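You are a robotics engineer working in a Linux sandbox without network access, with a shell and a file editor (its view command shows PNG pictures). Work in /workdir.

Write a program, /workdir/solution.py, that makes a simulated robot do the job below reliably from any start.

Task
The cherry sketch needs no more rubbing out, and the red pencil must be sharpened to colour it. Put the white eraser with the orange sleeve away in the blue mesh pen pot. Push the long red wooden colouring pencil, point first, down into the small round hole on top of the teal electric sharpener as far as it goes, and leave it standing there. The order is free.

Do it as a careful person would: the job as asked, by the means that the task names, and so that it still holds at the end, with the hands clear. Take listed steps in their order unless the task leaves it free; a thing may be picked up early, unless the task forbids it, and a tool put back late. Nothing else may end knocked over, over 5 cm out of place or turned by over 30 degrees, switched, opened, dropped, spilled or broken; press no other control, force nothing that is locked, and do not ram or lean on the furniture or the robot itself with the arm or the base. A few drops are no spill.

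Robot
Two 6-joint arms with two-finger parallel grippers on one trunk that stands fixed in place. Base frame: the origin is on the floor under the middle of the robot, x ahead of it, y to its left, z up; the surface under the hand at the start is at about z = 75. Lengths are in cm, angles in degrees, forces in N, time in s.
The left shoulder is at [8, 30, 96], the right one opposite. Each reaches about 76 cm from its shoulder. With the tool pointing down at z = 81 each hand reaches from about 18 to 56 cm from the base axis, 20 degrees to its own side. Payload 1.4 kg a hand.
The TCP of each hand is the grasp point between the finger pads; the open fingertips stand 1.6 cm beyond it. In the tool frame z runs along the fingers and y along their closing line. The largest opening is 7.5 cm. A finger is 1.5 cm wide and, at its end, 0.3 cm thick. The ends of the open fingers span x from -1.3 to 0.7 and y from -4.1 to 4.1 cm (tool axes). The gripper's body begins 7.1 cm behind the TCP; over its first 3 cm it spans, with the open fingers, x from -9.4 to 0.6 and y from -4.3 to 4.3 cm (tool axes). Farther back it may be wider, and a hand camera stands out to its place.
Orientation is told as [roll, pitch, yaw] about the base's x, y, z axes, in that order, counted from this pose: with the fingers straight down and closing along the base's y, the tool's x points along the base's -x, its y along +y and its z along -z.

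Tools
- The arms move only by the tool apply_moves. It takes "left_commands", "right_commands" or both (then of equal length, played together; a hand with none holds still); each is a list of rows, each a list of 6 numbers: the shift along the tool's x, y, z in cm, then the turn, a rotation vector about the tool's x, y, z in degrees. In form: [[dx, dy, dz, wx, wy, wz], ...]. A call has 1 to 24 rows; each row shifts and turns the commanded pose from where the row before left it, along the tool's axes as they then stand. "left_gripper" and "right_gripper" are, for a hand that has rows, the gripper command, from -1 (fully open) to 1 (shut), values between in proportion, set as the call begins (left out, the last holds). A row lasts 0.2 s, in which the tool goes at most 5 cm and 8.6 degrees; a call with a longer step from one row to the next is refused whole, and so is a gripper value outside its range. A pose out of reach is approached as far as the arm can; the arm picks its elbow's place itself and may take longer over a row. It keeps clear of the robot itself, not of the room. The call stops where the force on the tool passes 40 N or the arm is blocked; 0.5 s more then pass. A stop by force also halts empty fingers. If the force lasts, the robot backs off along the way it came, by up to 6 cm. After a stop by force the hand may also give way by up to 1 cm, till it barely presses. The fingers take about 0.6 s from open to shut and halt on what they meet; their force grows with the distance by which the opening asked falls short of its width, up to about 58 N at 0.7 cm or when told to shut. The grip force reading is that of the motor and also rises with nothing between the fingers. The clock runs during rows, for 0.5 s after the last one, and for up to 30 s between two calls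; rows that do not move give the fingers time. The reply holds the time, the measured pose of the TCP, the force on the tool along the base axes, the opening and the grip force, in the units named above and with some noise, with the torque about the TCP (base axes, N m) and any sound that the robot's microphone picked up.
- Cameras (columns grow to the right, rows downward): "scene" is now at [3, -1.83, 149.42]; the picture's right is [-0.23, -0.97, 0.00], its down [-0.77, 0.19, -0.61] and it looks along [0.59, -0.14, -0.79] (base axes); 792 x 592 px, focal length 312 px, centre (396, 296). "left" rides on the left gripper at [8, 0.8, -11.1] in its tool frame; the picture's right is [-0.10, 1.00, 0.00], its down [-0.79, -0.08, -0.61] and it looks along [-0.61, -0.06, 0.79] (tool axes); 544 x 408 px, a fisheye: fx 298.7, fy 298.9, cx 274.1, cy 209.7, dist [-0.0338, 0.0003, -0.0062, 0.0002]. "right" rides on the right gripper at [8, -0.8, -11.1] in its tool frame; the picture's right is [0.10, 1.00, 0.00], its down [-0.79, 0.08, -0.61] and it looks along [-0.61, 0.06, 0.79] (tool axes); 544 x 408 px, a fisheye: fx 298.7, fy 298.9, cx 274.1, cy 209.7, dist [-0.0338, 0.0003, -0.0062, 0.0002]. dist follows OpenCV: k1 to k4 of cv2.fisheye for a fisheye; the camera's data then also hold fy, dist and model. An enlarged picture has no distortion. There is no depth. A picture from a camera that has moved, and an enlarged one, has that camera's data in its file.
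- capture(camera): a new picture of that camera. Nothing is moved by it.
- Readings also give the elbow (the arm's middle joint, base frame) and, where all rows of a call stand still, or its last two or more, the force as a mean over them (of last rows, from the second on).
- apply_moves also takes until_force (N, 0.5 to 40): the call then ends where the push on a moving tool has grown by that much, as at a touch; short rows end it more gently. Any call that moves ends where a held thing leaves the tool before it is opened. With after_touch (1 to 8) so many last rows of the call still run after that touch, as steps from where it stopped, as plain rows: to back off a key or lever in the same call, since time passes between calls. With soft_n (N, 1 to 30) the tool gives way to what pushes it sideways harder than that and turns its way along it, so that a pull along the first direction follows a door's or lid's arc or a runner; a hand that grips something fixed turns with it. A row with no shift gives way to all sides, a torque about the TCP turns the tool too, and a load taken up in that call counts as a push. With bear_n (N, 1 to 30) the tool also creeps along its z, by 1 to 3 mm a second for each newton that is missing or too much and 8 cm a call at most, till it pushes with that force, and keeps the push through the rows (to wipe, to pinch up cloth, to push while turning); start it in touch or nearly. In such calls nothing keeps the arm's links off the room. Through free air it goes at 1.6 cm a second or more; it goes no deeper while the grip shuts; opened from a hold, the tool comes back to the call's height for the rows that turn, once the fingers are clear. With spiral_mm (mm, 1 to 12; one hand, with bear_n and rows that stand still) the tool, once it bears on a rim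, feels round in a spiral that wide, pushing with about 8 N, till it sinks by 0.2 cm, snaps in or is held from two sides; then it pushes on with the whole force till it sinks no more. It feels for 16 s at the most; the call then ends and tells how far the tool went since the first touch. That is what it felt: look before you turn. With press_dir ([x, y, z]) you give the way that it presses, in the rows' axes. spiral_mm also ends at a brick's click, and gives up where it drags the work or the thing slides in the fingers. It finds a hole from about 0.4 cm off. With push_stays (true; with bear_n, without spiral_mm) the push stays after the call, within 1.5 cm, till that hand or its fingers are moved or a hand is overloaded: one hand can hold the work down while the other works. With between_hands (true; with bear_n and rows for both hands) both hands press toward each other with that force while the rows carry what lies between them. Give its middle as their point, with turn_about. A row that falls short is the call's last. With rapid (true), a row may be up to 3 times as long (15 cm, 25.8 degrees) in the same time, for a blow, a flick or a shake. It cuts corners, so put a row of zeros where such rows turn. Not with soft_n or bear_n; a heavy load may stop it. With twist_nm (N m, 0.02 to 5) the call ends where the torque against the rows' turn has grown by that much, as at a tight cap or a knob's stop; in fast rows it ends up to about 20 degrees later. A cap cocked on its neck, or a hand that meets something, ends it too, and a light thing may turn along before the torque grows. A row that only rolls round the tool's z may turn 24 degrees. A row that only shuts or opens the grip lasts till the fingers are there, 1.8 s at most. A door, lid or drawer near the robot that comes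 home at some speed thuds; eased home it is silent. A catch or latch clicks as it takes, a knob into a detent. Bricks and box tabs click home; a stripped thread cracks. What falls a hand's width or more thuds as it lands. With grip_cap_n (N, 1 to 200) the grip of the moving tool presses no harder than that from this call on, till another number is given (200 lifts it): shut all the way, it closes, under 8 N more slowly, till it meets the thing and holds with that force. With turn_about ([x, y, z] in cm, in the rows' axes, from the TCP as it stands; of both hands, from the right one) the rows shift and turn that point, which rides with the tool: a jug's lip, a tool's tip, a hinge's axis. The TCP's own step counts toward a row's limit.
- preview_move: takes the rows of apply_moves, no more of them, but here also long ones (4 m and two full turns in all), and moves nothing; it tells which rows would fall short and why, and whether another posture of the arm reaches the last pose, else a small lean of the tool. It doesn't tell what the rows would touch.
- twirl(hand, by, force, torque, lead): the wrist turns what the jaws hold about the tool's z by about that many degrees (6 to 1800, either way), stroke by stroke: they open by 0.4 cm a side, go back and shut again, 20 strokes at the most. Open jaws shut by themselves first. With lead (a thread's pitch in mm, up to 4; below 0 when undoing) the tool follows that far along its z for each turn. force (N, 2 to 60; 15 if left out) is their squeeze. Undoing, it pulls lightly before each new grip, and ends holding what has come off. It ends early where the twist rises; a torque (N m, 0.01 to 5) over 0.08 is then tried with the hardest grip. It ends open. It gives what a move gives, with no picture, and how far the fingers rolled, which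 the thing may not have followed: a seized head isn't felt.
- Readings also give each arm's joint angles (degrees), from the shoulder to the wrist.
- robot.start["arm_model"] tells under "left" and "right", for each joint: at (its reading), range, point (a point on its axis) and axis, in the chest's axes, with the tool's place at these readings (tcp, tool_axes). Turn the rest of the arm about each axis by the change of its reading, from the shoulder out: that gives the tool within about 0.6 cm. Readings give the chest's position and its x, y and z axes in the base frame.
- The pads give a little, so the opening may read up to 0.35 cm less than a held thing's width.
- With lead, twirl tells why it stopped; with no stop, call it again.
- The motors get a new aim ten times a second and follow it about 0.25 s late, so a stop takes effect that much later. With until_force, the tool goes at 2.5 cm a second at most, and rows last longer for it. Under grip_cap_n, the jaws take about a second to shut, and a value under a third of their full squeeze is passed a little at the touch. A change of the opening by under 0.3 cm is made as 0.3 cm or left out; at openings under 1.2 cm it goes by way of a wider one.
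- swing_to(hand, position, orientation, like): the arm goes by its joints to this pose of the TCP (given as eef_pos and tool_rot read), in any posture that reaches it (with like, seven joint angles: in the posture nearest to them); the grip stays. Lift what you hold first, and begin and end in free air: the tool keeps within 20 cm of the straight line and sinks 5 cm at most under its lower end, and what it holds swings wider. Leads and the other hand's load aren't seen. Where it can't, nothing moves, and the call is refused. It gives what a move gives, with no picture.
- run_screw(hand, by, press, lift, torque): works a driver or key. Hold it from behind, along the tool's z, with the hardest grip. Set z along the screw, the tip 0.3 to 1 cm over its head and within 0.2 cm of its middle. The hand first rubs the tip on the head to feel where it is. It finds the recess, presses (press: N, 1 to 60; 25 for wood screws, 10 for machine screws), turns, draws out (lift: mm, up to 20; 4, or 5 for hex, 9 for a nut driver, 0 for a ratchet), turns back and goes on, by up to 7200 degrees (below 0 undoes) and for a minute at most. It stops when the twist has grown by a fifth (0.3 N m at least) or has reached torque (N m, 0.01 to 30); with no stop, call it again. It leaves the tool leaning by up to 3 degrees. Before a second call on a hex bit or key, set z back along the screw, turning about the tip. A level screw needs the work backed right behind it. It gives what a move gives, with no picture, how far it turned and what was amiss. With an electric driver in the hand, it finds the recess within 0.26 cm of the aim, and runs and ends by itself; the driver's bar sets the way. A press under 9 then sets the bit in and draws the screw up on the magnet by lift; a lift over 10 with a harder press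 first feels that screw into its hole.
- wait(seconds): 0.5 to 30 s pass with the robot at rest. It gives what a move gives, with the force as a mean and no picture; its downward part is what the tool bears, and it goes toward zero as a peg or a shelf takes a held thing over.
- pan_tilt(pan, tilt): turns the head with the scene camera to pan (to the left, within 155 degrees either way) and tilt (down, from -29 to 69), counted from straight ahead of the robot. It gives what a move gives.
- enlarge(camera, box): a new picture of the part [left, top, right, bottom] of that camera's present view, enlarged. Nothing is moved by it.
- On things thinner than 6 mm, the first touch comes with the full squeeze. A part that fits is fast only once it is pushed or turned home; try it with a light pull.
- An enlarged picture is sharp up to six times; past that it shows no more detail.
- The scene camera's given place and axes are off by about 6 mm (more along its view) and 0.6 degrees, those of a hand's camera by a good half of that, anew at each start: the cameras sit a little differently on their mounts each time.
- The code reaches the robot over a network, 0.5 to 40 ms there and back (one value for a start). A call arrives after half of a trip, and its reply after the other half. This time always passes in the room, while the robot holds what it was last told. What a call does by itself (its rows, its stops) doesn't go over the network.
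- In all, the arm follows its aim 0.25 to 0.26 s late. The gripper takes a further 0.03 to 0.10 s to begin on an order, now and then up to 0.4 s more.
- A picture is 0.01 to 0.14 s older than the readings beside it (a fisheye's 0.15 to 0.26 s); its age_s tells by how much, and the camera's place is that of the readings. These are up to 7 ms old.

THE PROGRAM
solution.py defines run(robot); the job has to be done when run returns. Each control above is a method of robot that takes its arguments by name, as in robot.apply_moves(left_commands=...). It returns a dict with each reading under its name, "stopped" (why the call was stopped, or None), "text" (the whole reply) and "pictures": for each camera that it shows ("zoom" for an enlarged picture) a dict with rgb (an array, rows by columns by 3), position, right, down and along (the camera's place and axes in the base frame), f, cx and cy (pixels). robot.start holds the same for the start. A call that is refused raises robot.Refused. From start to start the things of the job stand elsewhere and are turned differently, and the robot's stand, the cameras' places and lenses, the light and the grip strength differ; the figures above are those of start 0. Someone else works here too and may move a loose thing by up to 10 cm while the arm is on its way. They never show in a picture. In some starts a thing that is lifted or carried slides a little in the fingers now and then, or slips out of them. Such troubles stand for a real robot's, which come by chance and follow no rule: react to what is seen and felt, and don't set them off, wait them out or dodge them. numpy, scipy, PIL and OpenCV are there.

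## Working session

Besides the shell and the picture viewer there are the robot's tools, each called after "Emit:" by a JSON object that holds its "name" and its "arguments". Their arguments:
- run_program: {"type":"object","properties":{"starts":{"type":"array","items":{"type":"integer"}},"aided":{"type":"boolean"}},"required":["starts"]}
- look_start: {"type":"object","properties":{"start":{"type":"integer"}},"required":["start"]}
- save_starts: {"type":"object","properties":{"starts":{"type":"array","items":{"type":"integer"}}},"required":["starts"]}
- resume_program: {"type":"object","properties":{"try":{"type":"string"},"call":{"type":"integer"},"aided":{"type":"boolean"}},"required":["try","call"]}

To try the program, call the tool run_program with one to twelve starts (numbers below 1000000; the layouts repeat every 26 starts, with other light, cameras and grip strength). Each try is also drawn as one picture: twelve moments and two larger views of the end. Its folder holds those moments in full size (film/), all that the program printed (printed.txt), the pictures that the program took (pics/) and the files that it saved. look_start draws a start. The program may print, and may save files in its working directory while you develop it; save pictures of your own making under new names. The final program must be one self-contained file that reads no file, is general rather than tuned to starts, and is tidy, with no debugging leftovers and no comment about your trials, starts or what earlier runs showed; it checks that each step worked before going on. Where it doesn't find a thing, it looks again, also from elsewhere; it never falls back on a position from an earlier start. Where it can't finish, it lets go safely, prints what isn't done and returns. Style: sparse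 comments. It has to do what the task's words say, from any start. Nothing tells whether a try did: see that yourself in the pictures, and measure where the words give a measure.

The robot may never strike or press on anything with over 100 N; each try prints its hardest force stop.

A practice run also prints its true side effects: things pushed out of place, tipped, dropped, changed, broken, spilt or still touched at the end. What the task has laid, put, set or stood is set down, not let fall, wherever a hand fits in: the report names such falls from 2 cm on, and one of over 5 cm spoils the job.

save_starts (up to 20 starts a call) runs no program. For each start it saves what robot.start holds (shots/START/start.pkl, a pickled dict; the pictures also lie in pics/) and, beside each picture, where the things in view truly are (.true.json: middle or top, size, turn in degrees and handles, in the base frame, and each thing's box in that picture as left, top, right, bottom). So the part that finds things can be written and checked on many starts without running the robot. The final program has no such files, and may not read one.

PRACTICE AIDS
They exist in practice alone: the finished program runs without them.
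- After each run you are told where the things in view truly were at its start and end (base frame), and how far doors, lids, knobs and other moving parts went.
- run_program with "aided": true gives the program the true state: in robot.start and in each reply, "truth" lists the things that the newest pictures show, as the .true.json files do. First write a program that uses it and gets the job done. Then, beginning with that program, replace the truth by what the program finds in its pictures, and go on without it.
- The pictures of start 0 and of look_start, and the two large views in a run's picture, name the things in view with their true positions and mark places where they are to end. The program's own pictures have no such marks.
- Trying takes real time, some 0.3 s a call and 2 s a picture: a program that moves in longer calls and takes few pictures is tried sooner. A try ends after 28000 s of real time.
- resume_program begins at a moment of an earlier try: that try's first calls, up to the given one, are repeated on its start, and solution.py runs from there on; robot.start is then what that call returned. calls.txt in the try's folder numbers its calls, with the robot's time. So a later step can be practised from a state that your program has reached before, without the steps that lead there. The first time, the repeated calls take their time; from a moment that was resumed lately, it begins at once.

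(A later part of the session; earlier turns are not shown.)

View /tmp/m.png

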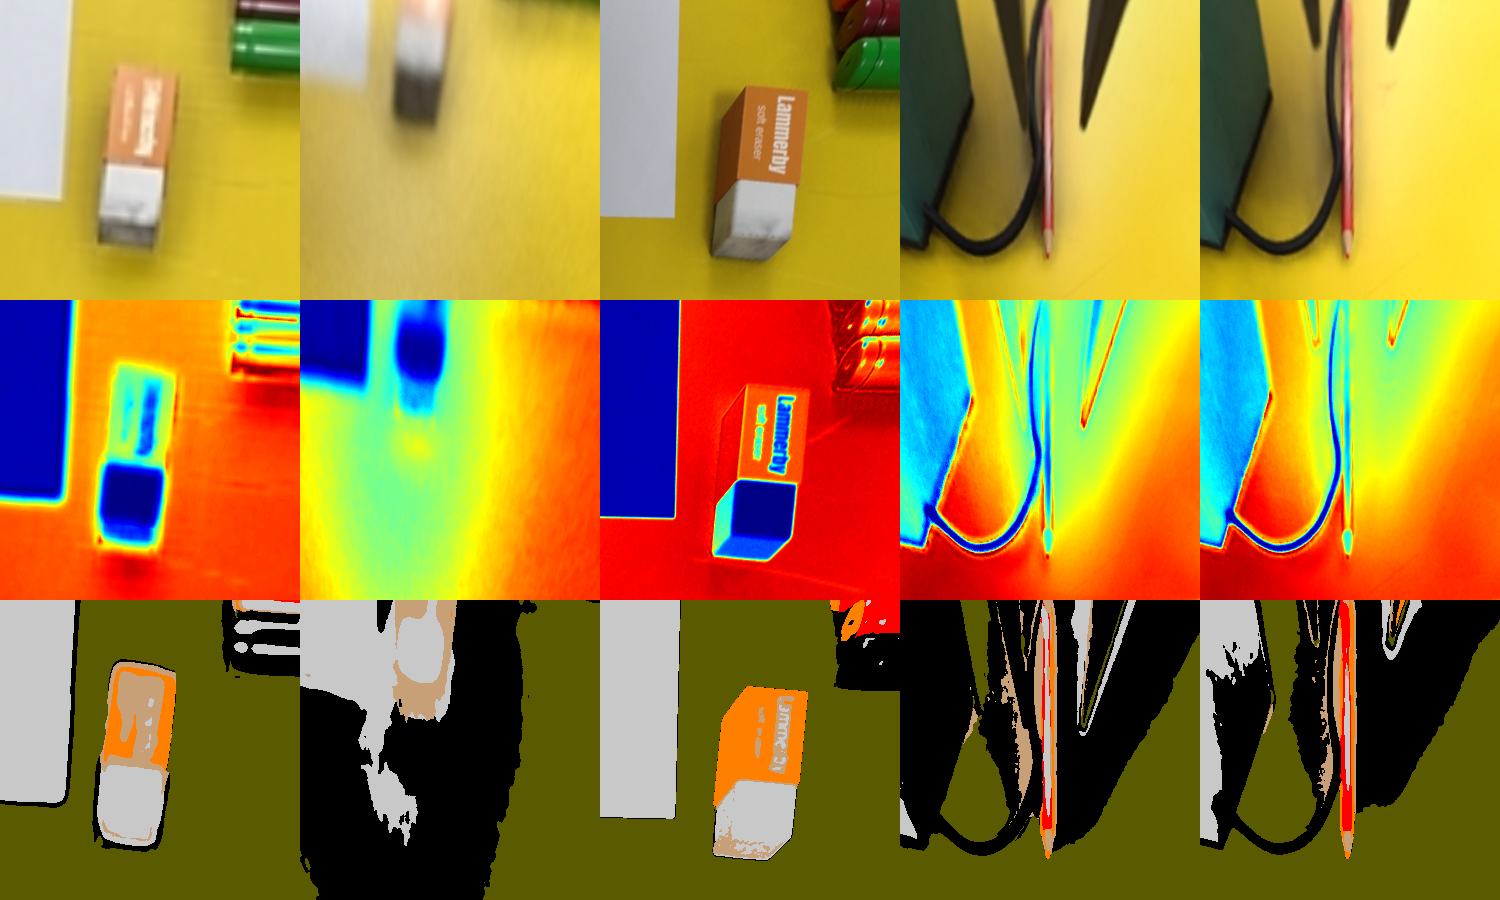

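```bash
cd /workdir && wc -l src/*.py && cat src/a_geom.py && cat build.sh rep.py sm.sh lg.sh mv.sh
```

```text
  226 src/a_geom.py
  413 src/b_see.py
  247 src/c_rig.py
  233 src/d_plan.py
   27 src/dbg.py
  507 src/e_job.py
 1653 total
"""Puts the eraser in the pen pot and stands the red pencil in the sharpener.

Lengths are in cm. A pose is a pair (TCP position, matrix whose columns are the tool's axes).
"""
from collections import namedtuple
from contextlib import suppress

import cv2
import numpy as np
from scipy.optimize import least_squares
from scipy.spatial import cKDTree
from scipy.spatial.distance import cdist
from scipy.spatial.transform import Rotation

SIDE = {"left": 1, "right": -1}
OTHER = {"left": "right", "right": "left"}
UP = np.array([0.0, 0.0, 1.0])
FLAT = np.array([1.0, 1.0, 0.0])
DESK = 75.0
FINGERTIP = np.array([0.0, 0.0, 1.6])
CAMERA_AXIS = np.array([-0.61, 0.0, 0.79])
FULL_OPENING = 7.5

PENCIL_LENGTH, PENCIL_CONE = 17.1, 1.7
PENCIL_SIZE = (PENCIL_LENGTH, 0.75, 0.75)
ERASER_SIZE, ERASER_ON_EDGE, SLEEVE_LENGTH = (5.0, 2.1, 1.2), (5.0, 1.2, 2.1), 3.2
POT_RADIUS, POT_RIM, POT_HEIGHT = 4.0, 0.4, 9.8
FUNNEL_RADIUS, SHARPENER_HEIGHT, BORE_DEPTH = 1.0, 11.8, 3.8
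STANDING_LENGTH = PENCIL_LENGTH - BORE_DEPTH

# A pencil or an eraser; "along" runs toward the pencil's point or the eraser's bare end.
Bar = namedtuple("Bar", "centre along size down", defaults=[-UP])
Sharpener = namedtuple("Sharpener", "mouth facing")


class Trouble(Exception):
    """A step did not work and has to be tried anew."""


# ---------------------------------------------------------------- geometry

def unit(v):
    v = np.asarray(v, float)
    return v / np.linalg.norm(v, axis=-1, keepdims=True)


def norm(v):
    return np.linalg.norm(v, axis=-1)


def heading(degrees):
    a = np.radians(degrees)
    return np.stack([np.cos(a), np.sin(a), np.zeros_like(a)], -1)


def turn(axis, degrees):
    return Rotation.from_rotvec(np.asarray(axis) * np.radians(degrees)[..., None]).as_matrix()


def turn_between(a, b):
    return Rotation.align_vectors([b], [a])[0].as_matrix()


def angle(a, b):
    return np.degrees(np.arccos(np.clip(np.sum(unit(a) * unit(b), -1), -1, 1)))


def turn_size(a, b):
    return np.degrees(Rotation.from_matrix(a.T @ b).magnitude())


def axes(x, z):
    x, z = np.broadcast_arrays(x, unit(z))
    x = unit(x - z * np.sum(x * z, -1, keepdims=True))
    return np.stack([x, np.cross(z, x), z], -1)


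def leaning(camera_side, lean):
    """Tool axes with a level closing line, the fingers leaning away from the camera's side."""
    a = np.radians(lean)[..., None]
    return axes(camera_side * np.cos(a) - UP * np.sin(a), -UP * np.cos(a) - camera_side * np.sin(a))


def grid(*values):
    return [g.ravel() for g in np.meshgrid(*values, indexing="ij")]


def carried(axes_, vectors):
    return np.einsum("...ij,...j->...i", axes_, vectors)


def placed(bar, p, r):
    return Bar(p + r @ bar.centre, r @ bar.along, bar.size, r @ bar.down)


def in_hand(bar, p, r):
    return placed(bar, -r.T @ p, r.T)


def pose_for(held, centre, along, down):
    """The tool pose that puts a held bar at the given place."""
    r = axes(down, along) @ axes(held.down, held.along).T
    return centre - r @ held.centre, r


def point_of(bar):
    return bar.centre + bar.along * bar.size[0] / 2


def bar_distance(points, bar):
    """How far the points lie from the bar's axis."""
    return segment_distance(points, point_of(bar), 2 * bar.centre - point_of(bar))


def segment_distance(points, a, b):
    share = np.clip((points - a) @ (b - a) / ((b - a) @ (b - a)), 0, 1)
    return norm(points - a - share[..., None] * (b - a))


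# ---------------------------------------------------------------- arm model

X, Y, Z = np.eye(3)
JOINT_LOW = np.array([-145.0, -88, 2, -88, -88, -118])
JOINT_HIGH = np.array([145.0, 118, 175, 88, 88, 118])
UPPER_ARM, FOREARM, WRIST_LINK = 26.4, np.array([-6.0, 0, 24.5]), 7.4
WRIST_TO_TCP = np.array([4.4, 0, 16.63])
LINK_RADII = np.array([6.0, 4.5, 4, 4, 4.5, 4, 4])
FINGER_BALLS = 64


def shoulder(hand):
    return np.array([6.0, 30.0 * SIDE[hand], 96.0])


def chain(hand, q):
    """The TCP pose at joint angles q, and the centres of balls that cover the arm's links."""
    r = turn(Z, q[..., 0])
    root = shoulder(hand) + 2 * r[..., 0]
    r = r @ turn(Y, q[..., 1])
    elbow = root + UPPER_ARM * r[..., 2]
    r = r @ turn(Y, q[..., 2])
    pitch = elbow + r @ FOREARM
    r = r @ turn(Y, q[..., 3])
    wrist = pitch + WRIST_LINK * r[..., 2]
    balls = [elbow + (pitch - elbow) * t for t in (0, 0.25, 0.5, 0.75, 1)] + [wrist, wrist - 6 * r[..., 0]]
    r = r @ turn(X, q[..., 4]) @ turn(Z, q[..., 5])
    return wrist + r @ WRIST_TO_TCP, r, np.stack(balls, -2)


def joints(hand, p, r):
    """Joint angles for poses, and the degrees to spare before a limit or the stretched elbow."""
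    w = p - r @ WRIST_TO_TCP - shoulder(hand)
    yaw = np.degrees(np.arctan2(w[..., 1], w[..., 0]))
    m = turn(Z, -yaw) @ r
    pitch = (np.arctan2(m[..., 0, 2], m[..., 2, 2]) + 1) % (2 * np.pi) - 1
    out = np.hypot(w[..., 0], w[..., 1]) - 2 - WRIST_LINK * np.sin(pitch)
    high = w[..., 2] - WRIST_LINK * np.cos(pitch)
    fore = norm(FOREARM)
    cos = (out ** 2 + high ** 2 - UPPER_ARM ** 2 - fore ** 2) / (2 * UPPER_ARM * fore)
    bend = np.arccos(np.clip(cos, -1, 1))
    lift = np.arctan2(out, high) - np.arctan2(fore * np.sin(bend), UPPER_ARM + fore * np.cos(bend))
    elbow = bend + np.arctan2(-FOREARM[0], FOREARM[2])
    rest = [lift, elbow, pitch - lift - elbow, -np.arcsin(np.clip(m[..., 1, 2], -1, 1)),
            np.arctan2(m[..., 1, 0], m[..., 1, 1])]
    q = np.stack([yaw, *np.degrees(rest)], -1)
    bend = np.maximum(np.degrees(bend), 1e-3)
    wrist_pitch = JOINT_HIGH[3] - np.abs(q[..., 3]) - np.minimum(400 / bend, 14)
    spare = np.minimum(q - JOINT_LOW, JOINT_HIGH - q).min(-1)
    return q, np.minimum.reduce([spare, wrist_pitch, 78 - np.abs(q[..., 4]), 0.6 * (bend - 18)])


def camera_place(hand):
    return np.array([8.0, 0.8 * SIDE[hand], -11.1])


def hand_balls(hand, opening):
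    """Rows of x, y, z and radius in the tool frame. The first FINGER_BALLS rows are the fingers."""
    balls = []
    for depth in (0.2, 1, 2, 3, 4, 5, 6, 7.5):
        radius = min(0.15 + 0.025 * depth + 0.02 * depth ** 2, 1.35)
        back = -0.7 - 0.85 * depth if depth < 7 else -9.4
        balls += [[x, side * (opening / 2 + radius), FINGERTIP[2] - depth, radius]
                  for x in np.linspace(0.6 - radius, back + radius, 4) for side in (-1, 1)]
    balls += [[x, y, -8.6, 1.8] for x in (-8, -4.4, -0.8) for y in (-3, 0, 3)]
    balls += [[-4.4, 0, z, 3.2] for z in (-11.5, -14.5)]
    balls += [[x, 0.4 * SIDE[hand], -12.2, 0.8] for x in (0, 2, 4, 6)]
    return np.array(balls + [[8.5, 0.8 * SIDE[hand], -11.8, 1.5]])


def bar_balls(bar):
    radius = max(bar.size[1:]) / 2 + 0.05
    steps = np.linspace(-1, 1, int(bar.size[0])) * (bar.size[0] / 2 - 0.7 * radius)
    return np.c_[bar.centre + np.outer(steps, bar.along), np.full(len(steps), radius)]


def tool_balls(hand, p, r, opening, held=None):
    """Centres and radii of the balls of hand and load in the base frame."""
    balls = hand_balls(hand, opening)
    if held:
        balls = np.vstack([balls, bar_balls(held)])
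    return p[..., None, :] + balls[:, :3] @ np.swapaxes(r, -1, -2), balls[:, 3]


def arm_balls(hand, q, opening, held=None):
    p, r, links = chain(hand, q)
    centres, radii = tool_balls(hand, p, r, opening, held)
    return np.concatenate([centres, links], -2), np.concatenate([radii, LINK_RADII])


def ball_gap(a, b):
    return (cdist(a[0], b[0]) - a[1][:, None] - b[1]).min()


def sight_gap(eye, targets, centres, radii):
    """How far the balls keep from the lines of sight."""
    return np.min([(segment_distance(centres, eye, target) - radii).min(-1) for target in targets], 0)


def outside(*excess):
    """Distance to a solid, given how far a point lies beyond each of its faces."""
    e = np.stack(excess, -1)
    return norm(np.maximum(e, 0)) + np.minimum(e.max(-1), 0)


def drum_distance(points, centre, radius, height):
    return outside(norm((points - centre) * FLAT) - radius, points[..., 2] - DESK - height)
#!/bin/bash
cd /workdir
if [ "$1" = final ]; then cat src/a_geom.py src/b_see.py src/c_rig.py src/d_plan.py src/e_job.py | grep -v '#DBG' > solution.py
else cat src/a_geom.py src/b_see.py src/c_rig.py src/dbg.py src/d_plan.py src/e_job.py > solution.py; fi
python3 -c "import ast;ast.parse(open('solution.py').read())"; wc -l solution.py
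def rep(f,*pairs):
    s=open('/workdir/src/'+f+'.py').read()
    for a,b in zip(pairs[::2],pairs[1::2]):
        assert s.count(a)==1,(f,s.count(a),a)
        s=s.replace(a,b)
    open('/workdir/src/'+f+'.py','w').write(s)
def between(f,a,b,new):
    s=open('/workdir/src/'+f+'.py').read();i=s.index(a);j=s.index(b,i) if b else len(s)
    open('/workdir/src/'+f+'.py','w').write(s[:i]+new+s[j:])
#!/bin/bash
# short summary of runs
for d in /workdir/runs/$1*; do echo "== $(basename $d) $(tail -1 $d/calls.txt | cut -d' ' -f2)s"; grep -h '^TROUBLE\|lower\|^stands\|^TRUE.*moved\|^align' $d/log.txt | sed 's/  */ /g; s/^align \(\[[^]]*\]\) \[[^]]*\]/A \1/; s/ lower: off/ off/; s/^\(TRUE.*moved [0-9.]* [0-9.]*\).*/\1/' | cut -c1-100 | tr '\n' ';' | cut -c1-${2:-900}; echo; done
#!/bin/bash
# lg.sh run [from to] : log without moves
grep -n -v '^     mv\|^search\|^front\|^orange\|^scene stands None' /workdir/runs/$1/log.txt | sed 's/  */ /g' | cut -c1-190 | sed -n "${2:-1},${3:-40}p"
#!/bin/bash
sed -n "$2,$3p" /workdir/runs/$1/log.txt | sed "s/  */ /g; s/\['stops so far: [0-9]*'\]//" | cut -c1-${4:-170}
```

```bash
cd /workdir && cat src/b_see.py
```

```text
# ---------------------------------------------------------------- seeing

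Shaft = namedtuple("Shaft", "ends width seen wood")
PAINTED_LENGTH = PENCIL_LENGTH - PENCIL_CONE
FINGER_OUTLINE = np.array([[-2.88, 0, -1.72], [-0.7, 0, 1.28], [0.7, 0, 1.28],
                           [0.7, 0.23, 1.28], [0.7, 0.55, -0.72], [0.7, 1.25, -2.72]])


def camera_axes(picture):
    return np.array([picture["right"], picture["down"], picture["along"]])


def reposed(picture, position, spin=np.eye(3)):
    """The picture with its camera turned and put elsewhere."""
    return dict(picture, position=position, **{k: spin @ picture[k] for k in ("right", "down", "along")})


def project(picture, points):
    d = (points - picture["position"]) @ camera_axes(picture).T
    if picture.get("model") == "fisheye":
        off = np.maximum(np.hypot(d[..., 0], d[..., 1]), 1e-9)
        t = np.arctan2(off, d[..., 2])
        scale = t * np.polyval([*picture["dist"][::-1], 1], t * t) / off
    else:
        scale = 1 / np.maximum(d[..., 2], 1e-3)
    focal = np.array([picture["f"], picture.get("fy", picture["f"])])
    return d[..., :2] * scale[..., None] * focal + [picture["cx"] - 0.5, picture["cy"] - 0.5]


def sample(picture, image, points):
    """The values of an image of this picture where the points appear; zero outside it."""
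    uv = np.clip(project(picture, points), -9, 9999).astype(np.float32)
    flat = uv if uv.ndim == 3 else uv[None]
    values = cv2.remap(image, flat[..., 0], flat[..., 1], cv2.INTER_LINEAR)
    return values if uv.ndim == 3 else values[0]


def disc(diameter):
    size = 2 * int(diameter / 2) + 1
    return cv2.getStructuringElement(cv2.MORPH_ELLIPSE, (size, size))


def opened(mask, diameter):
    return cv2.morphologyEx(mask.astype(np.uint8), cv2.MORPH_OPEN, disc(diameter)) > 0


def closed(mask, diameter):
    return cv2.morphologyEx(mask.astype(np.uint8), cv2.MORPH_CLOSE, disc(diameter)) > 0


def pixels_per_cm(picture, point):
    return picture["f"] / norm(point - picture["position"])


def ring(centre, radius, count=72):
    return centre + radius * heading(np.arange(count) * 360.0 / count)


class Colours:
    """Masks of the colours that matter in an RGB image."""

    def __init__(self, rgb):
        smooth = cv2.GaussianBlur(rgb.astype(np.float32) / 255, (0, 0), 0.8)
        hue, sat, val = cv2.split(cv2.cvtColor(smooth, cv2.COLOR_RGB2HSV))
        hue[hue > 300] -= 360

        def tint(low, high, least_sat, least_val):
            return (hue > low) & (hue < high) & (sat > least_sat) & (val > least_val)

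        self.red = tint(-14, 16, 0.42, 0.13)
        self.orange = tint(11, 37, 0.5, 0.22)
        self.wood = tint(12, 44, 0.2, 0.25) & (sat < 0.68)
        self.yellow = tint(38, 66, 0.68, 0.2)
        self.teal = tint(140, 207, 0.26, 0.1)
        self.blue = tint(208, 250, 0.36, 0.12)
        self.white = (sat < 0.3) & (val > 0.42)
        self.pale = (sat < 0.5) & (val > 0.25)
        self.dark = val < 0.22
        self.brightness = val


class Plan(Colours):
    """A picture redrawn to scale on a plane; columns run along e1 and rows along e2."""

    def __init__(self, picture, centre, half, cell, e1=X, e2=Y):
        self.picture, self.centre, self.cell, self.e1, self.e2 = picture, centre, cell, e1, e2
        self.u, self.v = (np.arange(-int(h / cell), int(h / cell) + 1) * cell for h in half)
        self.points = self.place(*np.meshgrid(self.u, self.v))
        super().__init__(sample(picture, picture["rgb"], self.points))

    def place(self, u, v):
        return self.centre + np.multiply.outer(u, self.e1) + np.multiply.outer(v, self.e2)

    def pattern(self, rule, reach):
        """A filter kernel that holds rule(distance from its middle), scaled to sum to one."""
        steps = np.arange(-int(reach / self.cell), int(reach / self.cell) + 1) * self.cell
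        kernel = rule(np.hypot(*np.meshgrid(steps, steps))).astype(np.float32)
        return kernel / kernel.sum()

    def share(self, mask, inner, outer):
        """For each cell, the share of the mask between two distances from it."""
        kernel = self.pattern(lambda r: (r >= inner) & (r <= outer), outer)
        return cv2.filter2D(mask.astype(np.float32), -1, kernel, borderType=cv2.BORDER_CONSTANT)

    def peaks(self, score, least, apart, most=4):
        score, found = score.copy(), []
        while len(found) < most and score.max() > least:
            found.append(self.points[np.unravel_index(score.argmax(), score.shape)])
            score[norm(self.points - found[-1]) < apart] = -1
        return found


def climb(score, start, steps, rounds=5):
    """Pattern search for the highest score, halving the steps each round."""
    best, steps = np.array(start, float), np.array(steps, float)
    top = score(best)
    for _ in range(rounds):
        for _ in range(12):
            tries = [best + sign * step for step in np.diag(steps) for sign in (1, -1)]
            scores = [score(t) for t in tries]
            if max(scores) <= top:
                break
            best, top = tries[int(np.argmax(scores))], max(scores)
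        steps /= 2
    return best, top


def camera_error(mount, opening):
    """How far a hand's camera sits from its given place, judged by the outlines of the fingertips."""
    corners = FINGER_OUTLINE + Y * opening / 2
    edge = np.vstack([np.linspace(a, b, 12) for a, b in zip(corners, corners[1:])])
    outward = 0.07 * np.repeat([-Y, -Y, X, Y, Y], 12, 0)
    outer, inner = (np.vstack([points, points * [1, -1, 1]]) for points in (edge + outward, edge - outward))
    light = np.log(cv2.GaussianBlur(mount["rgb"].max(-1).astype(np.float32), (0, 0), 0.8) + 20)
    moves = axes(X, FINGERTIP - mount["position"]).T

    def contrast(k):
        return np.minimum(sample(mount, light, outer - k @ moves) - sample(mount, light, inner - k @ moves), 0.6).mean()

    steps = np.linspace(-0.9, 0.9, 13)
    k, best = climb(contrast, max(zip(*grid(steps, steps, (-0.7, 0, 0.7))), key=contrast), (0.1, 0.1, 0.3))
    return k @ moves if best > 0.25 else np.zeros(3)


def trace_shaft(picture, centre, along, across):
    """Follows a thin red band from near centre and returns its ends, or None."""
    for _ in range(3):
        strip = Plan(picture, centre, (19, 1.4), 0.05, along, across)
        red = closed(strip.red, 5)
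        core = red[np.abs(strip.v) < 0.26].mean(0) > 0.5
        columns = np.nonzero(core)[0]
        if len(columns) < 30:
            return None
        runs = np.split(columns, np.nonzero(np.diff(columns) > 1)[0] + 1)
        runs = [run for run in runs if len(run) > 9]
        chains = [np.concatenate(runs[i:j + 1]) for i in range(len(runs)) for j in range(i, len(runs))
                  if (runs[j][-1] - runs[i][0]) * strip.cell < PAINTED_LENGTH + 2.5 or i == j]
        if not chains:
            return None
        labels = np.cumsum(np.diff(red, axis=0, prepend=False), axis=0) * red
        band = (labels == labels[np.abs(strip.v) < 0.26].max(0)) & red
        widths = band.sum(0) * strip.cell
        thin = (widths > 0.4) & (widths < 1.1)
        columns = max(chains, key=lambda c: thin[c].sum() - 0.15 * (c[-1] - c[0]))
        good = columns[thin[columns]]
        if len(good) < 30:
            return None
        middles = (band[:, good] * strip.v[:, None]).sum(0) / band[:, good].sum(0)
        line = least_squares(lambda k: k[0] + k[1] * strip.u[good] - middles, [0.0, 0.0],
                             loss="cauchy", f_scale=0.04).x
        ends = strip.place(strip.u[columns[[0, -1]]], line[0] + line[1] * strip.u[columns[[0, -1]]])
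        normal = np.cross(along, across)
        centre, along = ends.mean(0), unit(ends[1] - ends[0])
        across = np.cross(normal, along)
    wood = []
    for end, outward in ((ends[0], -along), (ends[1], along)):
        beyond = Plan(picture, end + 0.65 * outward, (0.4, 0.15), 0.05, outward, across)
        wood.append(beyond.wood.mean() - 0.5 * (beyond.yellow | beyond.white).mean())
    order = np.argsort(wood)[::-1]
    straight = np.abs(line[0] + line[1] * strip.u[good] - middles) < 0.12
    return Shaft(ends[order], np.median(widths[good]), straight.sum() * strip.cell, np.array(wood)[order])


def find_shafts(plan, directions=np.arange(180.0)):
    """Thin red bands in a plan, the longest first. The end that shows more bare wood comes first."""
    red = closed(plan.red, 0.25 / plan.cell)
    rows, columns = np.nonzero(red & ~opened(red, 1.15 / plan.cell))
    uv = np.stack([plan.u[columns], plan.v[rows]], -1)[::max(1, len(rows) // 6000)]
    normals = heading(directions + 90)[:, :2]
    profile = np.r_[[-0.5] * 5, [0.0] * 2, [1.0] * 7, [0.0] * 2, [-0.5] * 5]
    shafts = []
    for _ in range(5):
        if len(uv) < 20:
            break
        offsets = uv @ normals.T
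        bins = np.round((offsets - offsets.min()) / 0.1).astype(int) + 10
        votes = np.array([np.convolve(np.bincount(b, minlength=bins.max() + 11), profile, "same") for b in bins.T])
        k, peak = np.unravel_index(votes.argmax(), votes.shape)
        near = np.abs(bins[:, k] - peak)
        if not (near <= 3).any():
            break
        middle = np.median(uv[near <= 3] @ [normals[k, 1], -normals[k, 0]])
        across = normals[k, 0] * plan.e1 + normals[k, 1] * plan.e2
        along = normals[k, 1] * plan.e1 - normals[k, 0] * plan.e2
        centre = plan.centre + across * (offsets.min() + (peak - 10) * 0.1) + along * middle
        shaft = trace_shaft(plan.picture, centre, along, across)
        if shaft:
            shafts.append(shaft)
        uv = uv[near > 6]
    return sorted(shafts, key=lambda s: -s.seen)


def pencil_of(shaft):
    forward = unit(shaft.ends[0] - shaft.ends[1])
    return Bar(shaft.ends[0] + (PENCIL_CONE - PENCIL_LENGTH / 2) * forward, forward, PENCIL_SIZE)


def box_corners(centre, along, size):
    signs = np.array(grid(*[(-0.5, 0.5)] * 3)).T
    return centre + (signs * size) @ np.array([along, np.cross(UP, along), UP])


def outline(picture, corners, origin, shape):
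    """The share of each pixel of a crop that a convex solid covers."""
    uv = project(picture, corners) - origin
    hull = cv2.convexHull(np.round((uv - 0.7 * unit(uv - uv.mean(0) + 1e-6)) * 16).astype(np.int32))
    return cv2.fillConvexPoly(np.zeros(shape, np.uint8), hull, 255, cv2.LINE_AA, 4) / np.float32(255)


def eraser_spots(plan):
    """Places in a plan where an orange patch of about the sleeve's size lies."""
    orange = opened(closed(plan.orange, 0.7 / plan.cell) & (plan.orange | ~plan.red), 0.6 / plan.cell)
    count, labels, stats, _ = cv2.connectedComponentsWithStats(orange.astype(np.uint8))
    areas = stats[:, cv2.CC_STAT_AREA] * plan.cell ** 2
    kept = sorted((k for k in range(1, count) if 2 < areas[k] < 60), key=lambda k: abs(np.log(areas[k] / 10)))
    return [plan.points[labels == k].mean(0) for k in kept]


def fit_eraser(picture, spot, sizes, height_doubt):
    """Fits the eraser's shape to the orange patch at spot. Returns it with the quality of the match."""
    density = pixels_per_cm(picture, spot)
    shrink = min(1.0, 20 / density)
    rgb = cv2.resize(picture["rgb"], None, fx=shrink, fy=shrink, interpolation=cv2.INTER_AREA)
    picture = dict(picture, **{k: picture[k] * shrink for k in ("f", "fy", "cx", "cy") if k in picture})
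    density *= shrink
    reach = int(5.5 * density)
    origin = project(picture, spot).round() - reach
    shape = (2 * reach + 1,) * 2
    colours = Colours(cv2.warpAffine(rgb, np.float32([[1, 0, -origin[0]], [0, 1, -origin[1]]]), shape))
    lettered = closed(colours.orange, 0.5 * density) & (colours.orange | ~colours.red)
    orange = opened(lettered, 0.25 * density).astype(np.float32)
    known = 1 - cv2.dilate(opened(colours.dark, 0.3 * density).astype(np.float32), disc(3))
    pale = colours.pale * (1 - orange) * known
    other = known * (1 - orange) - pale
    orange *= known
    moves = axes(UP, spot - picture["position"]).T

    def parts(k, size):
        sleeve, along = spot + UP * (size[2] - ERASER_SIZE[2]) / 2 + k[:3] @ moves, heading(k[3])
        bare = sleeve + along * size[0] / 2
        cover = outline(picture, box_corners(sleeve, along, (SLEEVE_LENGTH, *size[1:])), origin, shape)
        end = outline(picture, box_corners(bare, along, (size[0] - SLEEVE_LENGTH, *size[1:])), origin, shape)
        if (picture["position"] - sleeve) @ along > SLEEVE_LENGTH / 2:
            return sleeve, cover * (1 - end), end
        return sleeve, cover, end * (1 - cover)

    def match(k, size):
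        sleeve, cover, end = parts(k, size)
        hit = np.vdot(cover, orange)
        right = hit + 0.5 * np.vdot(end, pale)
        wrong = orange.sum() - hit + np.vdot(cover, other + 0.25 * pale) + 0.5 * np.vdot(end, other)
        return right / (right + wrong + 1) - 0.02 * ((sleeve[2] - DESK - size[2] / 2) / height_doubt) ** 2

    starts = [(np.array([0, 0, 0, yaw]), size) for size in sizes for yaw in np.arange(0, 360, 20.0)]
    fits = [(*climb(lambda k: match(k, size), k, (0.4, 0.4, 0.8, 8), 1), size) for k, size in starts]
    fits = [(*climb(lambda k: match(k, size), k, (0.2, 0.2, 0.6, 4), 4), size)
            for k, _, size in sorted(fits, key=lambda f: -f[1])[:4]]
    k, quality, size = max(fits, key=lambda f: f[1] + 0.03 * (f[2] == ERASER_SIZE))
    along = heading(k[3])
    return Bar(parts(k, size)[0] + along * (size[0] - SLEEVE_LENGTH) / 2, along, size), quality


def cord_in(plan):
    """The points of a plan of the desk that belong to long, thin, black things."""
    black = (plan.brightness < 0.5 * np.median(plan.brightness[plan.yellow])) & ~(plan.red | plan.teal | plan.blue)
    thin = closed(black & ~opened(black, 1.4 / plan.cell), 0.6 / plan.cell)
    count, labels = cv2.connectedComponents(thin.astype(np.uint8))
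    no_shadow = plan.share(plan.red | plan.orange, 0, 1.0) < 0.02
    long = np.bincount(labels[no_shadow], minlength=count) * plan.cell ** 2 > 2
    return plan.points[thin & long[labels]] * FLAT + UP * (DESK + 0.3)


def orange_in_pot(picture, pot):
    """The area of orange that shows on the floor of the pot."""
    floor = Plan(picture, pot * FLAT + UP * (DESK + 1.5), (5.5, 5.5), 0.04)
    orange = opened(closed(floor.orange, 0.4 / floor.cell), 0.3 / floor.cell)
    if not orange.any() or norm(np.median(floor.points[orange], 0) - floor.centre) > POT_RADIUS - 0.4:
        return 0.0
    return orange.sum() * floor.cell ** 2


def find_pot(picture, centre, half, height_doubt=0.2):
    """The middle of the pot's rim near centre, or None."""
    level = centre * FLAT + UP * (DESK + POT_HEIGHT - 0.3)
    density = pixels_per_cm(picture, level)
    colours = Colours(picture["rgb"])
    solid = opened(colours.blue, 0.22 * density).astype(np.float32)
    solid = cv2.GaussianBlur(solid, (0, 0), max(0.14 * density, 0.6))
    plan = Plan(picture, level, half, 0.12)
    blue = sample(picture, solid, plan.points)
    rim = POT_RADIUS - 0.15
    rough = plan.share(blue, rim - 0.25, rim + 0.25) - 0.5 * plan.share(blue, rim + 0.8, rim + 1.2) \
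        - 0.5 * plan.share(blue, rim - 1.4, rim - 0.9)
    best, best_score = None, 0.55
    for spot in plan.peaks(rough, 0.12, 1.5):
        moves = axes(UP, spot - picture["position"]).T

        def score(k):
            c = spot + k @ moves
            return sample(picture, solid, ring(c, rim, 120)).mean() - 0.02 * ((c[2] - level[2]) / height_doubt) ** 2

        k, on_rim = climb(score, np.zeros(3), (0.2, 0.2, 0.4))
        found = spot + k @ moves
        floor = np.vstack([ring(found - UP * (POT_HEIGHT - 0.7), r, 24) for r in (2.5, 3.5)])
        filled = sample(picture, colours.blue.astype(np.float32), floor).mean()
        around = sample(picture, solid, ring(found, rim + 1.0)).mean()
        if on_rim > 0.3 and on_rim + 0.5 * filled - 0.5 * around > best_score:
            best, best_score = found + 0.3 * UP, on_rim + 0.5 * filled - 0.5 * around
    return best


def find_mouth(picture, centre, half):
    """The middle of the funnel, a round island in the teal, on the level of the sharpener's top; or None."""
    plan = Plan(picture, centre * FLAT + UP * (DESK + SHARPENER_HEIGHT), half, 0.1)
    score = plan.share(plan.teal, 1.2, 1.6) - plan.share(plan.teal, 0, 0.8) - plan.share(plan.yellow, 0, 0.8)
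    for spot in plan.peaks(score, 0.45, 2.0):
        for _ in range(2):
            edge = funnel_edge(picture, spot)
            if len(edge) < 24:
                break
            fit = least_squares(lambda k: norm(edge[:, :2] - k[:2]) - k[2], [*spot[:2], FUNNEL_RADIUS],
                                loss="cauchy", f_scale=0.05)
            spot = np.r_[fit.x[:2], spot[2]]
        else:
            round_edge = (np.abs(fit.fun) < 0.15).sum() > max(22, 0.7 * len(edge))
            around = Colours(sample(picture, picture["rgb"], np.array([ring(spot, r) for r in (1.5, 1.7, 1.9)])))
            if round_edge and abs(fit.x[2] / FUNNEL_RADIUS - 1) < 0.25 and around.teal.mean() > 0.6:
                return spot
    return None


def funnel_edge(picture, spot):
    """Points at which the teal begins, going outward from spot."""
    radii = np.arange(0.4, 1.7, 0.02)
    spokes = heading(np.arange(0, 360, 5.0))
    rgb = sample(picture, picture["rgb"], spot + radii[:, None, None] * spokes)
    colours = Colours(rgb)
    teal = cv2.blur(colours.teal.astype(np.float32), (1, 7))
    first = (teal > 0.5).argmax(0)
    found = (teal > 0.95).any(0) & (first > 0) & ~colours.red[radii > 0.85].any(0)
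    return (spot + radii[first, None] * spokes)[found]


def centred_on_funnel(picture, mouth, tilt_doubt):
    """The picture with its camera placed so that the funnel in it lies level at mouth; or None."""
    across = unit(np.cross(UP, mouth - picture["position"]))
    for pitch in np.array([0, -0.8, 0.8, -1.6, 1.6]) * tilt_doubt:
        pitched = reposed(picture, picture["position"], turn(across, pitch))
        spot = find_mouth(pitched, mouth, (8, 8))
        if spot is not None:
            break
    else:
        return None
    picture = pitched
    rays = funnel_edge(picture, spot) - picture["position"]

    def camera(k):
        spin = Rotation.from_rotvec([k[3], k[4], 0], degrees=True).as_matrix()
        return mouth + k[:3] + spin @ (picture["position"] - spot) * k[5], spin

    def misses(k):
        eye, spin = camera(k)
        turned = rays @ spin.T
        hits = eye + turned * (mouth[2] - eye[2]) / turned[:, 2:]
        return np.r_[norm(hits - mouth) - FUNNEL_RADIUS, k[2], 0.04 * k[3:5] / tilt_doubt, 4 * (k[5] - 1) / tilt_doubt ** 2]

    return reposed(picture, *camera(least_squares(misses, [0, 0, 0, 0, 0, 1.0], loss="soft_l1", f_scale=0.04).x))


def upright_shaft(picture, mouth):
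    """The red shaft that rises over the mouth, its lower end first; or None."""
    across = unit(np.cross(UP, mouth - picture["position"]))
    plan = Plan(picture, mouth + 7.5 * UP, (7.5, 8), 0.06, UP, across)
    for shaft in find_shafts(plan, np.arange(-40.0, 41)):
        order = np.argsort(shaft.ends[:, 2])
        if shaft.seen > 3 and 0.5 < shaft.width < 1.0 and norm(shaft.ends[order[0]] - mouth) < 12:
            return shaft._replace(ends=shaft.ends[order], wood=shaft.wood[order])
    return None


def fit_sharpener(picture, mouth):
    """The way the sharpener faces, from its teal outline."""
    shape = picture["rgb"].shape[:2]
    teal = closed(Colours(picture["rgb"]).teal, pixels_per_cm(picture, mouth)).astype(np.float32)
    turret = outline(picture, np.vstack([ring(mouth - UP * 0.5, 2.6), ring(mouth - UP * 3, 3.0)]), 0, shape)

    def overlap(facing):
        body = box_corners(mouth * FLAT - 1.8 * facing + UP * (DESK + 4.4), facing, (11, 8.4, 8.2))
        return (np.maximum(outline(picture, body, 0, shape), turret) * (teal - 0.5)).sum()

    return Sharpener(mouth, max(heading(np.arange(0, 360, 5.0)), key=overlap))
```

```bash
cd /workdir && cat src/c_rig.py src/dbg.py
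```

```text
# ---------------------------------------------------------------- moving

EMPTY_GRIP = 0.15


class Room:
    """What is known to stand and lie on the desk."""

    def __init__(self):
        self.pot = None
        self.sharpener = None
        self.pencil_stands = False
        self.clutter = self.cord = np.empty((0, 3))
        self.eye = None
        self.front = None

    @property
    def middle(self):
        """A place on the desk that both arms reach, away from its edge."""
        return np.array([np.clip(self.front + 11, 46, 52), -2.0, DESK])

    def shift(self, by):
        self.clutter, self.cord = self.clutter + by, self.cord + by
        if self.pot is not None:
            self.pot = self.pot + by
        if self.sharpener:
            self.sharpener = self.sharpener._replace(mouth=self.sharpener.mouth + by)

    def gaps(self, centres, radii, without=None):
        """The distance of each ball from the nearest standing thing."""
        gap = np.full(centres.shape[:-1], 50.0)
        if self.pot is not None and without != "pot":
            gap = np.minimum(gap, drum_distance(centres, self.pot, POT_RADIUS, POT_HEIGHT))
        if self.sharpener:
            mouth, facing = self.sharpener
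            along, across = (centres - mouth) @ facing, np.abs((centres - mouth) @ np.cross(UP, facing))
            body = outside(np.abs(along + 1.8) - 5.5, across - 4.2, centres[..., 2] - DESK - 8.6)
            tray = outside(np.abs(along - 4) - 1.5, across - 2, centres[..., 2] - DESK - 4.6)
            gap = np.minimum.reduce([gap, body, tray, drum_distance(centres, mouth, 3.0, SHARPENER_HEIGHT)])
            if self.pencil_stands:
                gap = np.minimum(gap, drum_distance(centres, mouth, 1.5, SHARPENER_HEIGHT + STANDING_LENGTH))
        return gap - radii

    def clutter_gaps(self, centres, radii, apart_from=None):
        """The distance of each ball from the low things on the desk."""
        cells = self.clutter
        if apart_from:
            cells = cells[bar_distance(cells, apart_from) > max(apart_from.size[1:]) / 2 + 1.0]
        return cKDTree(cells).query(centres, distance_upper_bound=8)[0] - radii - 0.5

    def cord_near(self, bar, within):
        return self.cord[bar_distance(self.cord, bar) < within]

    def cord_gaps(self, bar, p, r, opening):
        """For poses at a bar, how far the cord keeps from the space that the closing fingers sweep."""
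        x, y, z = np.moveaxis((self.cord_near(bar, 7) - p[:, None]) @ r, -1, 0)
        depth = FINGERTIP[2] - z
        gaps = outside(x - 0.7, -0.76 * (x + 0.7 + 0.85 * depth), np.abs(y) - opening / 2 - 0.4, -depth)
        return gaps.min(-1, initial=9)


class Arm:
    """One arm: its readings, the pose last commanded, and moves that keep clear of the room."""

    def __init__(self, robot, readings, room, name):
        self.robot, self.readings, self.room, self.name = robot, readings, room, name
        self.aim = self.pose
        self.opening = FULL_OPENING
        self.shut = False
        self.held = None
        self.partner = None
        self.failed_grasps = []
        self.sag = 0.0  # how much lower than read the fingers are, as felt on the desk

    @property
    def pose(self):
        rot = Rotation.from_euler("xyz", self.readings[self.name + "_tool_rot"], degrees=True)
        return np.array(self.readings[self.name + "_eef_pos"]), rot.as_matrix() @ np.diag([-1.0, 1, -1])

    @property
    def height(self):
        return self.pose[0][2]

    @property
    def lag(self):
        return self.height - self.aim[0][2]

    @property
    def width(self):
        return self.readings[self.name + "_gripper_width"]

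    def balls(self, q=None):
        q = joints(self.name, *self.pose)[0] if q is None else q
        return arm_balls(self.name, q, self.opening, self.held)

    def play(self, poses, **options):
        """Sends the arm through the poses."""
        for first in range(0, len(poses), 24):
            chunk = poses[first:first + 24]
            rows = [[*(r0.T @ (p - p0)), *Rotation.from_matrix(r0.T @ r).as_rotvec(degrees=True)]
                    for (p0, r0), (p, r) in zip([self.aim, *chunk], chunk)]
            reply = self.robot.apply_moves(**{self.name + "_commands": np.round(rows, 4).tolist()}, **options)
            self.readings.update(reply)
            self.aim = chunk[-1]
            trace(self, reply, options)  #DBG
            fell_short = reply["stopped"] or "out of reach" in reply["text"]
            if fell_short:
                self.relax()
            if self.held and self.width < EMPTY_GRIP:
                raise Trouble("the %s hand has lost what it held" % self.name)
            if fell_short:
                if norm(self.pose[0] - poses[-1][0]) > 2.0:
                    raise Trouble("the %s arm did not get where it was sent" % self.name)
                return

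    def relax(self):
        """Makes the pose that the arm is in its commanded pose."""
        self.aim = self.pose
        position, orientation, like = (self.readings[self.name + k] for k in ("_eef_pos", "_tool_rot", "_joint angles"))
        with suppress(self.robot.Refused):
            self.readings.update(self.robot.swing_to(hand=self.name, position=position, orientation=orientation,
                                                     like=like))
            log('   relax', self.name, self.pose[0] - self.aim[0])  #DBG

    def slide(self, p, r=None, step=1.5):
        """Moves the commanded pose along a straight line, as far as the joints allow, and lets the arm come to rest."""
        p0, r0 = self.aim
        spin = Rotation.from_matrix(r0.T @ (r0 if r is None else r)).as_rotvec()
        shares = np.linspace(0, 1, 41)
        spare = joints(self.name, p0 + np.outer(shares, p - p0),
                       r0 @ Rotation.from_rotvec(np.outer(shares, spin)).as_matrix())[1]
        share = shares[np.minimum.accumulate(spare) > min(-3.0, spare[0] - 0.3)][-1]
        if share < 1: log('   slide clipped', share, spare[0])  #DBG
        count = int(share * max(norm(p - p0) / step, np.degrees(norm(spin)) / 4)) + 1
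        shares = [*(share * np.arange(1, count + 1) / count), share]
        self.play([(p0 + (p - p0) * t, r0 @ Rotation.from_rotvec(spin * t).as_matrix()) for t in shares])

    def shift(self, by, step=1.5):
        self.slide(self.aim[0] + by, step=step)

    def settle(self, p, within, tries=4):
        """Brings the measured pose to p, against the sag and friction of the joints."""
        for _ in range(tries):
            miss = p - self.pose[0]
            if norm(miss * [1, 1, 0.4]) < within:
                return
            lead = self.aim[0] + miss - p
            self.slide(p + lead * min(1.0, 2.2 / max(norm(lead), 1e-6)))

    def lower(self, expected, doubt, wary=0.0):
        """Goes straight down until the hand is held up, with care from doubt + wary above the expected height on.

        Returns how far above the expected height the hand stopped.
        """
        line, free_lag = self.pose[0], 0.5
        for _ in range(20):
            before = self.height
            if before < expected - doubt - 0.5:
                break
            step = np.clip(before - expected - wary - 0.8, 0.7, 1.6)
            free = self.lag < free_lag + 0.4
            self.shift(0.6 * free * (line - self.pose[0]) * FLAT - UP * step, 0.6)
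            press = 1.1 if self.height < expected + doubt + wary else 1.8
            if before - self.height > 0.7 * step:
                free_lag = max(0.5, self.lag)
            elif before - self.height < 0.25 and self.lag > free_lag + press or self.lag > 4:
                break
        self.shift(UP * max(0.0, self.lag - free_lag - 0.3))
        log('   lower: off', round(self.height - expected, 2))  #DBG
        return self.height - expected

    def feel_in(self):
        """Pushes the held pencil down while feeling round for the way in."""
        rows, down = {self.name + "_commands": [[0.0] * 6] * 3}, (-self.aim[1][2]).round(3).tolist()
        self.readings.update(self.robot.apply_moves(**rows, bear_n=10, spiral_mm=6, press_dir=down))
        trace(self, self.readings, {})  #DBG
        self.relax()

    def grip(self, opening):
        self.held, self.shut = None, opening == 0
        self.play([self.aim] * 4, **{self.name + "_gripper": float(1 - 2 * opening / FULL_OPENING)})
        self.opening = max(opening, self.width)

    def clearance(self, q):
        """For each row of joint angles, the least distance to desk, standing things and other arm."""
        centres, radii = self.balls(q)
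        gap = np.minimum(self.room.gaps(centres, radii), centres[..., 2] - radii - DESK).min(-1)
        other = self.partner.balls()
        return np.minimum(gap, [ball_gap((c, radii), other) for c in centres])

    def route(self, start, goal):
        """A clear chain of joint angles from start to goal."""
        def filled(stops):
            counts = [int(np.abs(b - a).max() / 3) + 2 for a, b in zip(stops, stops[1:])]
            return np.vstack([np.linspace(a, b, n) for a, b, n in zip(stops, stops[1:], counts)])

        def raised(q, height):
            p, r, _ = chain(self.name, q)
            higher, spare = joints(self.name, p + UP * height, r)
            return higher if spare > 0 else q - [0, 1.2 * height, 0, 0, 0, 0]

        heights = sorted(((a, b) for a in (0, 4, 8, 13, 20) for b in (0, 4, 8, 13, 20)), key=sum)
        options = [[start, raised(start, a), raised(goal, b), goal] for a, b in heights]
        rng = np.random.default_rng(0)
        for _ in range(120):
            middle = raised((start + goal) / 2, 10) + rng.normal(0, 18, 6)
            middle = np.clip(middle, JOINT_LOW + [10, 10, 45, 18, 18, 10], JOINT_HIGH - 18)
            options.append([start, raised(start, rng.uniform(0, 10)), middle, raised(goal, rng.uniform(0, 10)), goal])
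        ends = self.clearance(np.array([start, goal]))
        best, best_excess = None, -3.0
        for stops in options:
            path = filled(stops)
            tcp = chain(self.name, path)[0]
            needed = np.minimum.reduce([np.full(len(path), 3.5), ends[0] - 0.3 + 0.2 * norm(tcp - tcp[0]),
                                        ends[1] - 0.3 + 0.2 * norm(tcp - tcp[-1])])
            gap = self.clearance(path)
            excess = (gap - needed).min()
            if excess >= 0:
                return path
            if excess > best_excess and gap.min() > min(1.5, ends.min() - 0.3):
                best, best_excess = path, excess
        if best is None:
            raise Trouble("no clear way for the %s arm" % self.name)
        return best

    def travel(self, p, r):
        """Goes to a pose by a clear way, starting and ending gently."""
        path = self.route(joints(self.name, *self.aim)[0], joints(self.name, p, r)[0])
        tcp, tool, _ = chain(self.name, path)
        spins = Rotation.from_matrix(np.swapaxes(tool[:-1], 1, 2) @ tool[1:]).magnitude()
        pace = 0.75 if self.held else 1.0
        effort = np.r_[0, np.cumsum(np.maximum(norm(np.diff(tcp, axis=0)) / 4, np.degrees(spins) / 7) / pace + 1e-6)]
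        count = int(effort[-1]) + 3
        speed = np.minimum(1, (np.minimum(np.arange(count), np.arange(count)[::-1]) + 0.5) / 2)
        marks = effort[-1] * np.cumsum(speed) / speed.sum()
        tcp, tool, _ = chain(self.name, np.stack([np.interp(marks, effort, column) for column in path.T], -1))
        self.play([*zip(tcp, tool), (tcp[-1], tool[-1])])

    def park(self):
        """Takes the arm aside, out of the scene camera's view of the desk."""
        p, r, _ = chain(self.name, np.array([28.0 * SIDE[self.name], 8, 105, 47, 0, 0]))
        if norm(p - self.aim[0]) > 1:
            self.travel(p, r)
        if norm(self.pose[0] - self.aim[0]) > 2:
            self.relax()
import time as _t
_log=open('log.txt','w')
np.set_printoptions(precision=2,suppress=True,linewidth=400)
def _f(x):
    if isinstance(x,(float,np.floating)): return '%.2f'%x
    if isinstance(x,np.ndarray): return '['+' '.join('%.2f'%v for v in x.ravel())+']'
    if isinstance(x,Bar): return _f(x.centre)+'@%.0f'%np.degrees(np.arctan2(x.along[1],x.along[0]))+(' edge' if x.size[2]>2 else '')
    if isinstance(x,tuple): return '('+' '.join(_f(v) for v in x)+')'
    return str(x)
def log(*a): print(*[_f(x) for x in a],file=_log,flush=True)
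def truth(readings,n):
    t=[t for t in readings.get('truth',[]) if t['name']==n];return t[0] if t else None
_last={}
def trace(arm,reply,options):
    p,r=arm.pose;pc,rc=arm.aim
    extra=[l for l in reply['text'].split('\n') if not l.startswith(('left','right','chest','head pan','clock'))]
    o=''
    if arm.held:
        t=truth(reply,'blunt colouring pencil' if arm.held.size[0]>9 else 'eraser')
        if t: o=f"true {t['centre']} {t['yaw']} {t['tilt']} inhand {r.T@(np.array(t['centre'])-p)-arm.held.centre}"
    for n in ('pen pot','electric pencil sharpener','eraser','blunt colouring pencil'):
        t=truth(reply,n)
        if t:
            c=np.array(t['centre']);held=any(a.held and (a.held.size[0]>9)==(n[0]=='b') and n[:2] in('bl','er') for a in (arm,arm.partner))
            if not held and (n not in _last or norm(c-_last[n])>0.25): log('TRUE',n[:8],c,t['tilt'],'moved %.1f'%norm(c-_last[n]) if n in _last else '',reply['clock'],p)
            _last[n]=c
    log('     mv',arm.name[0],reply['clock'],'at',p,'err',p-pc,round(turn_size(r,rc),1),'F',reply[arm.name+'_force'],'w',arm.width,reply['stopped'] or '',extra or '',o)
```

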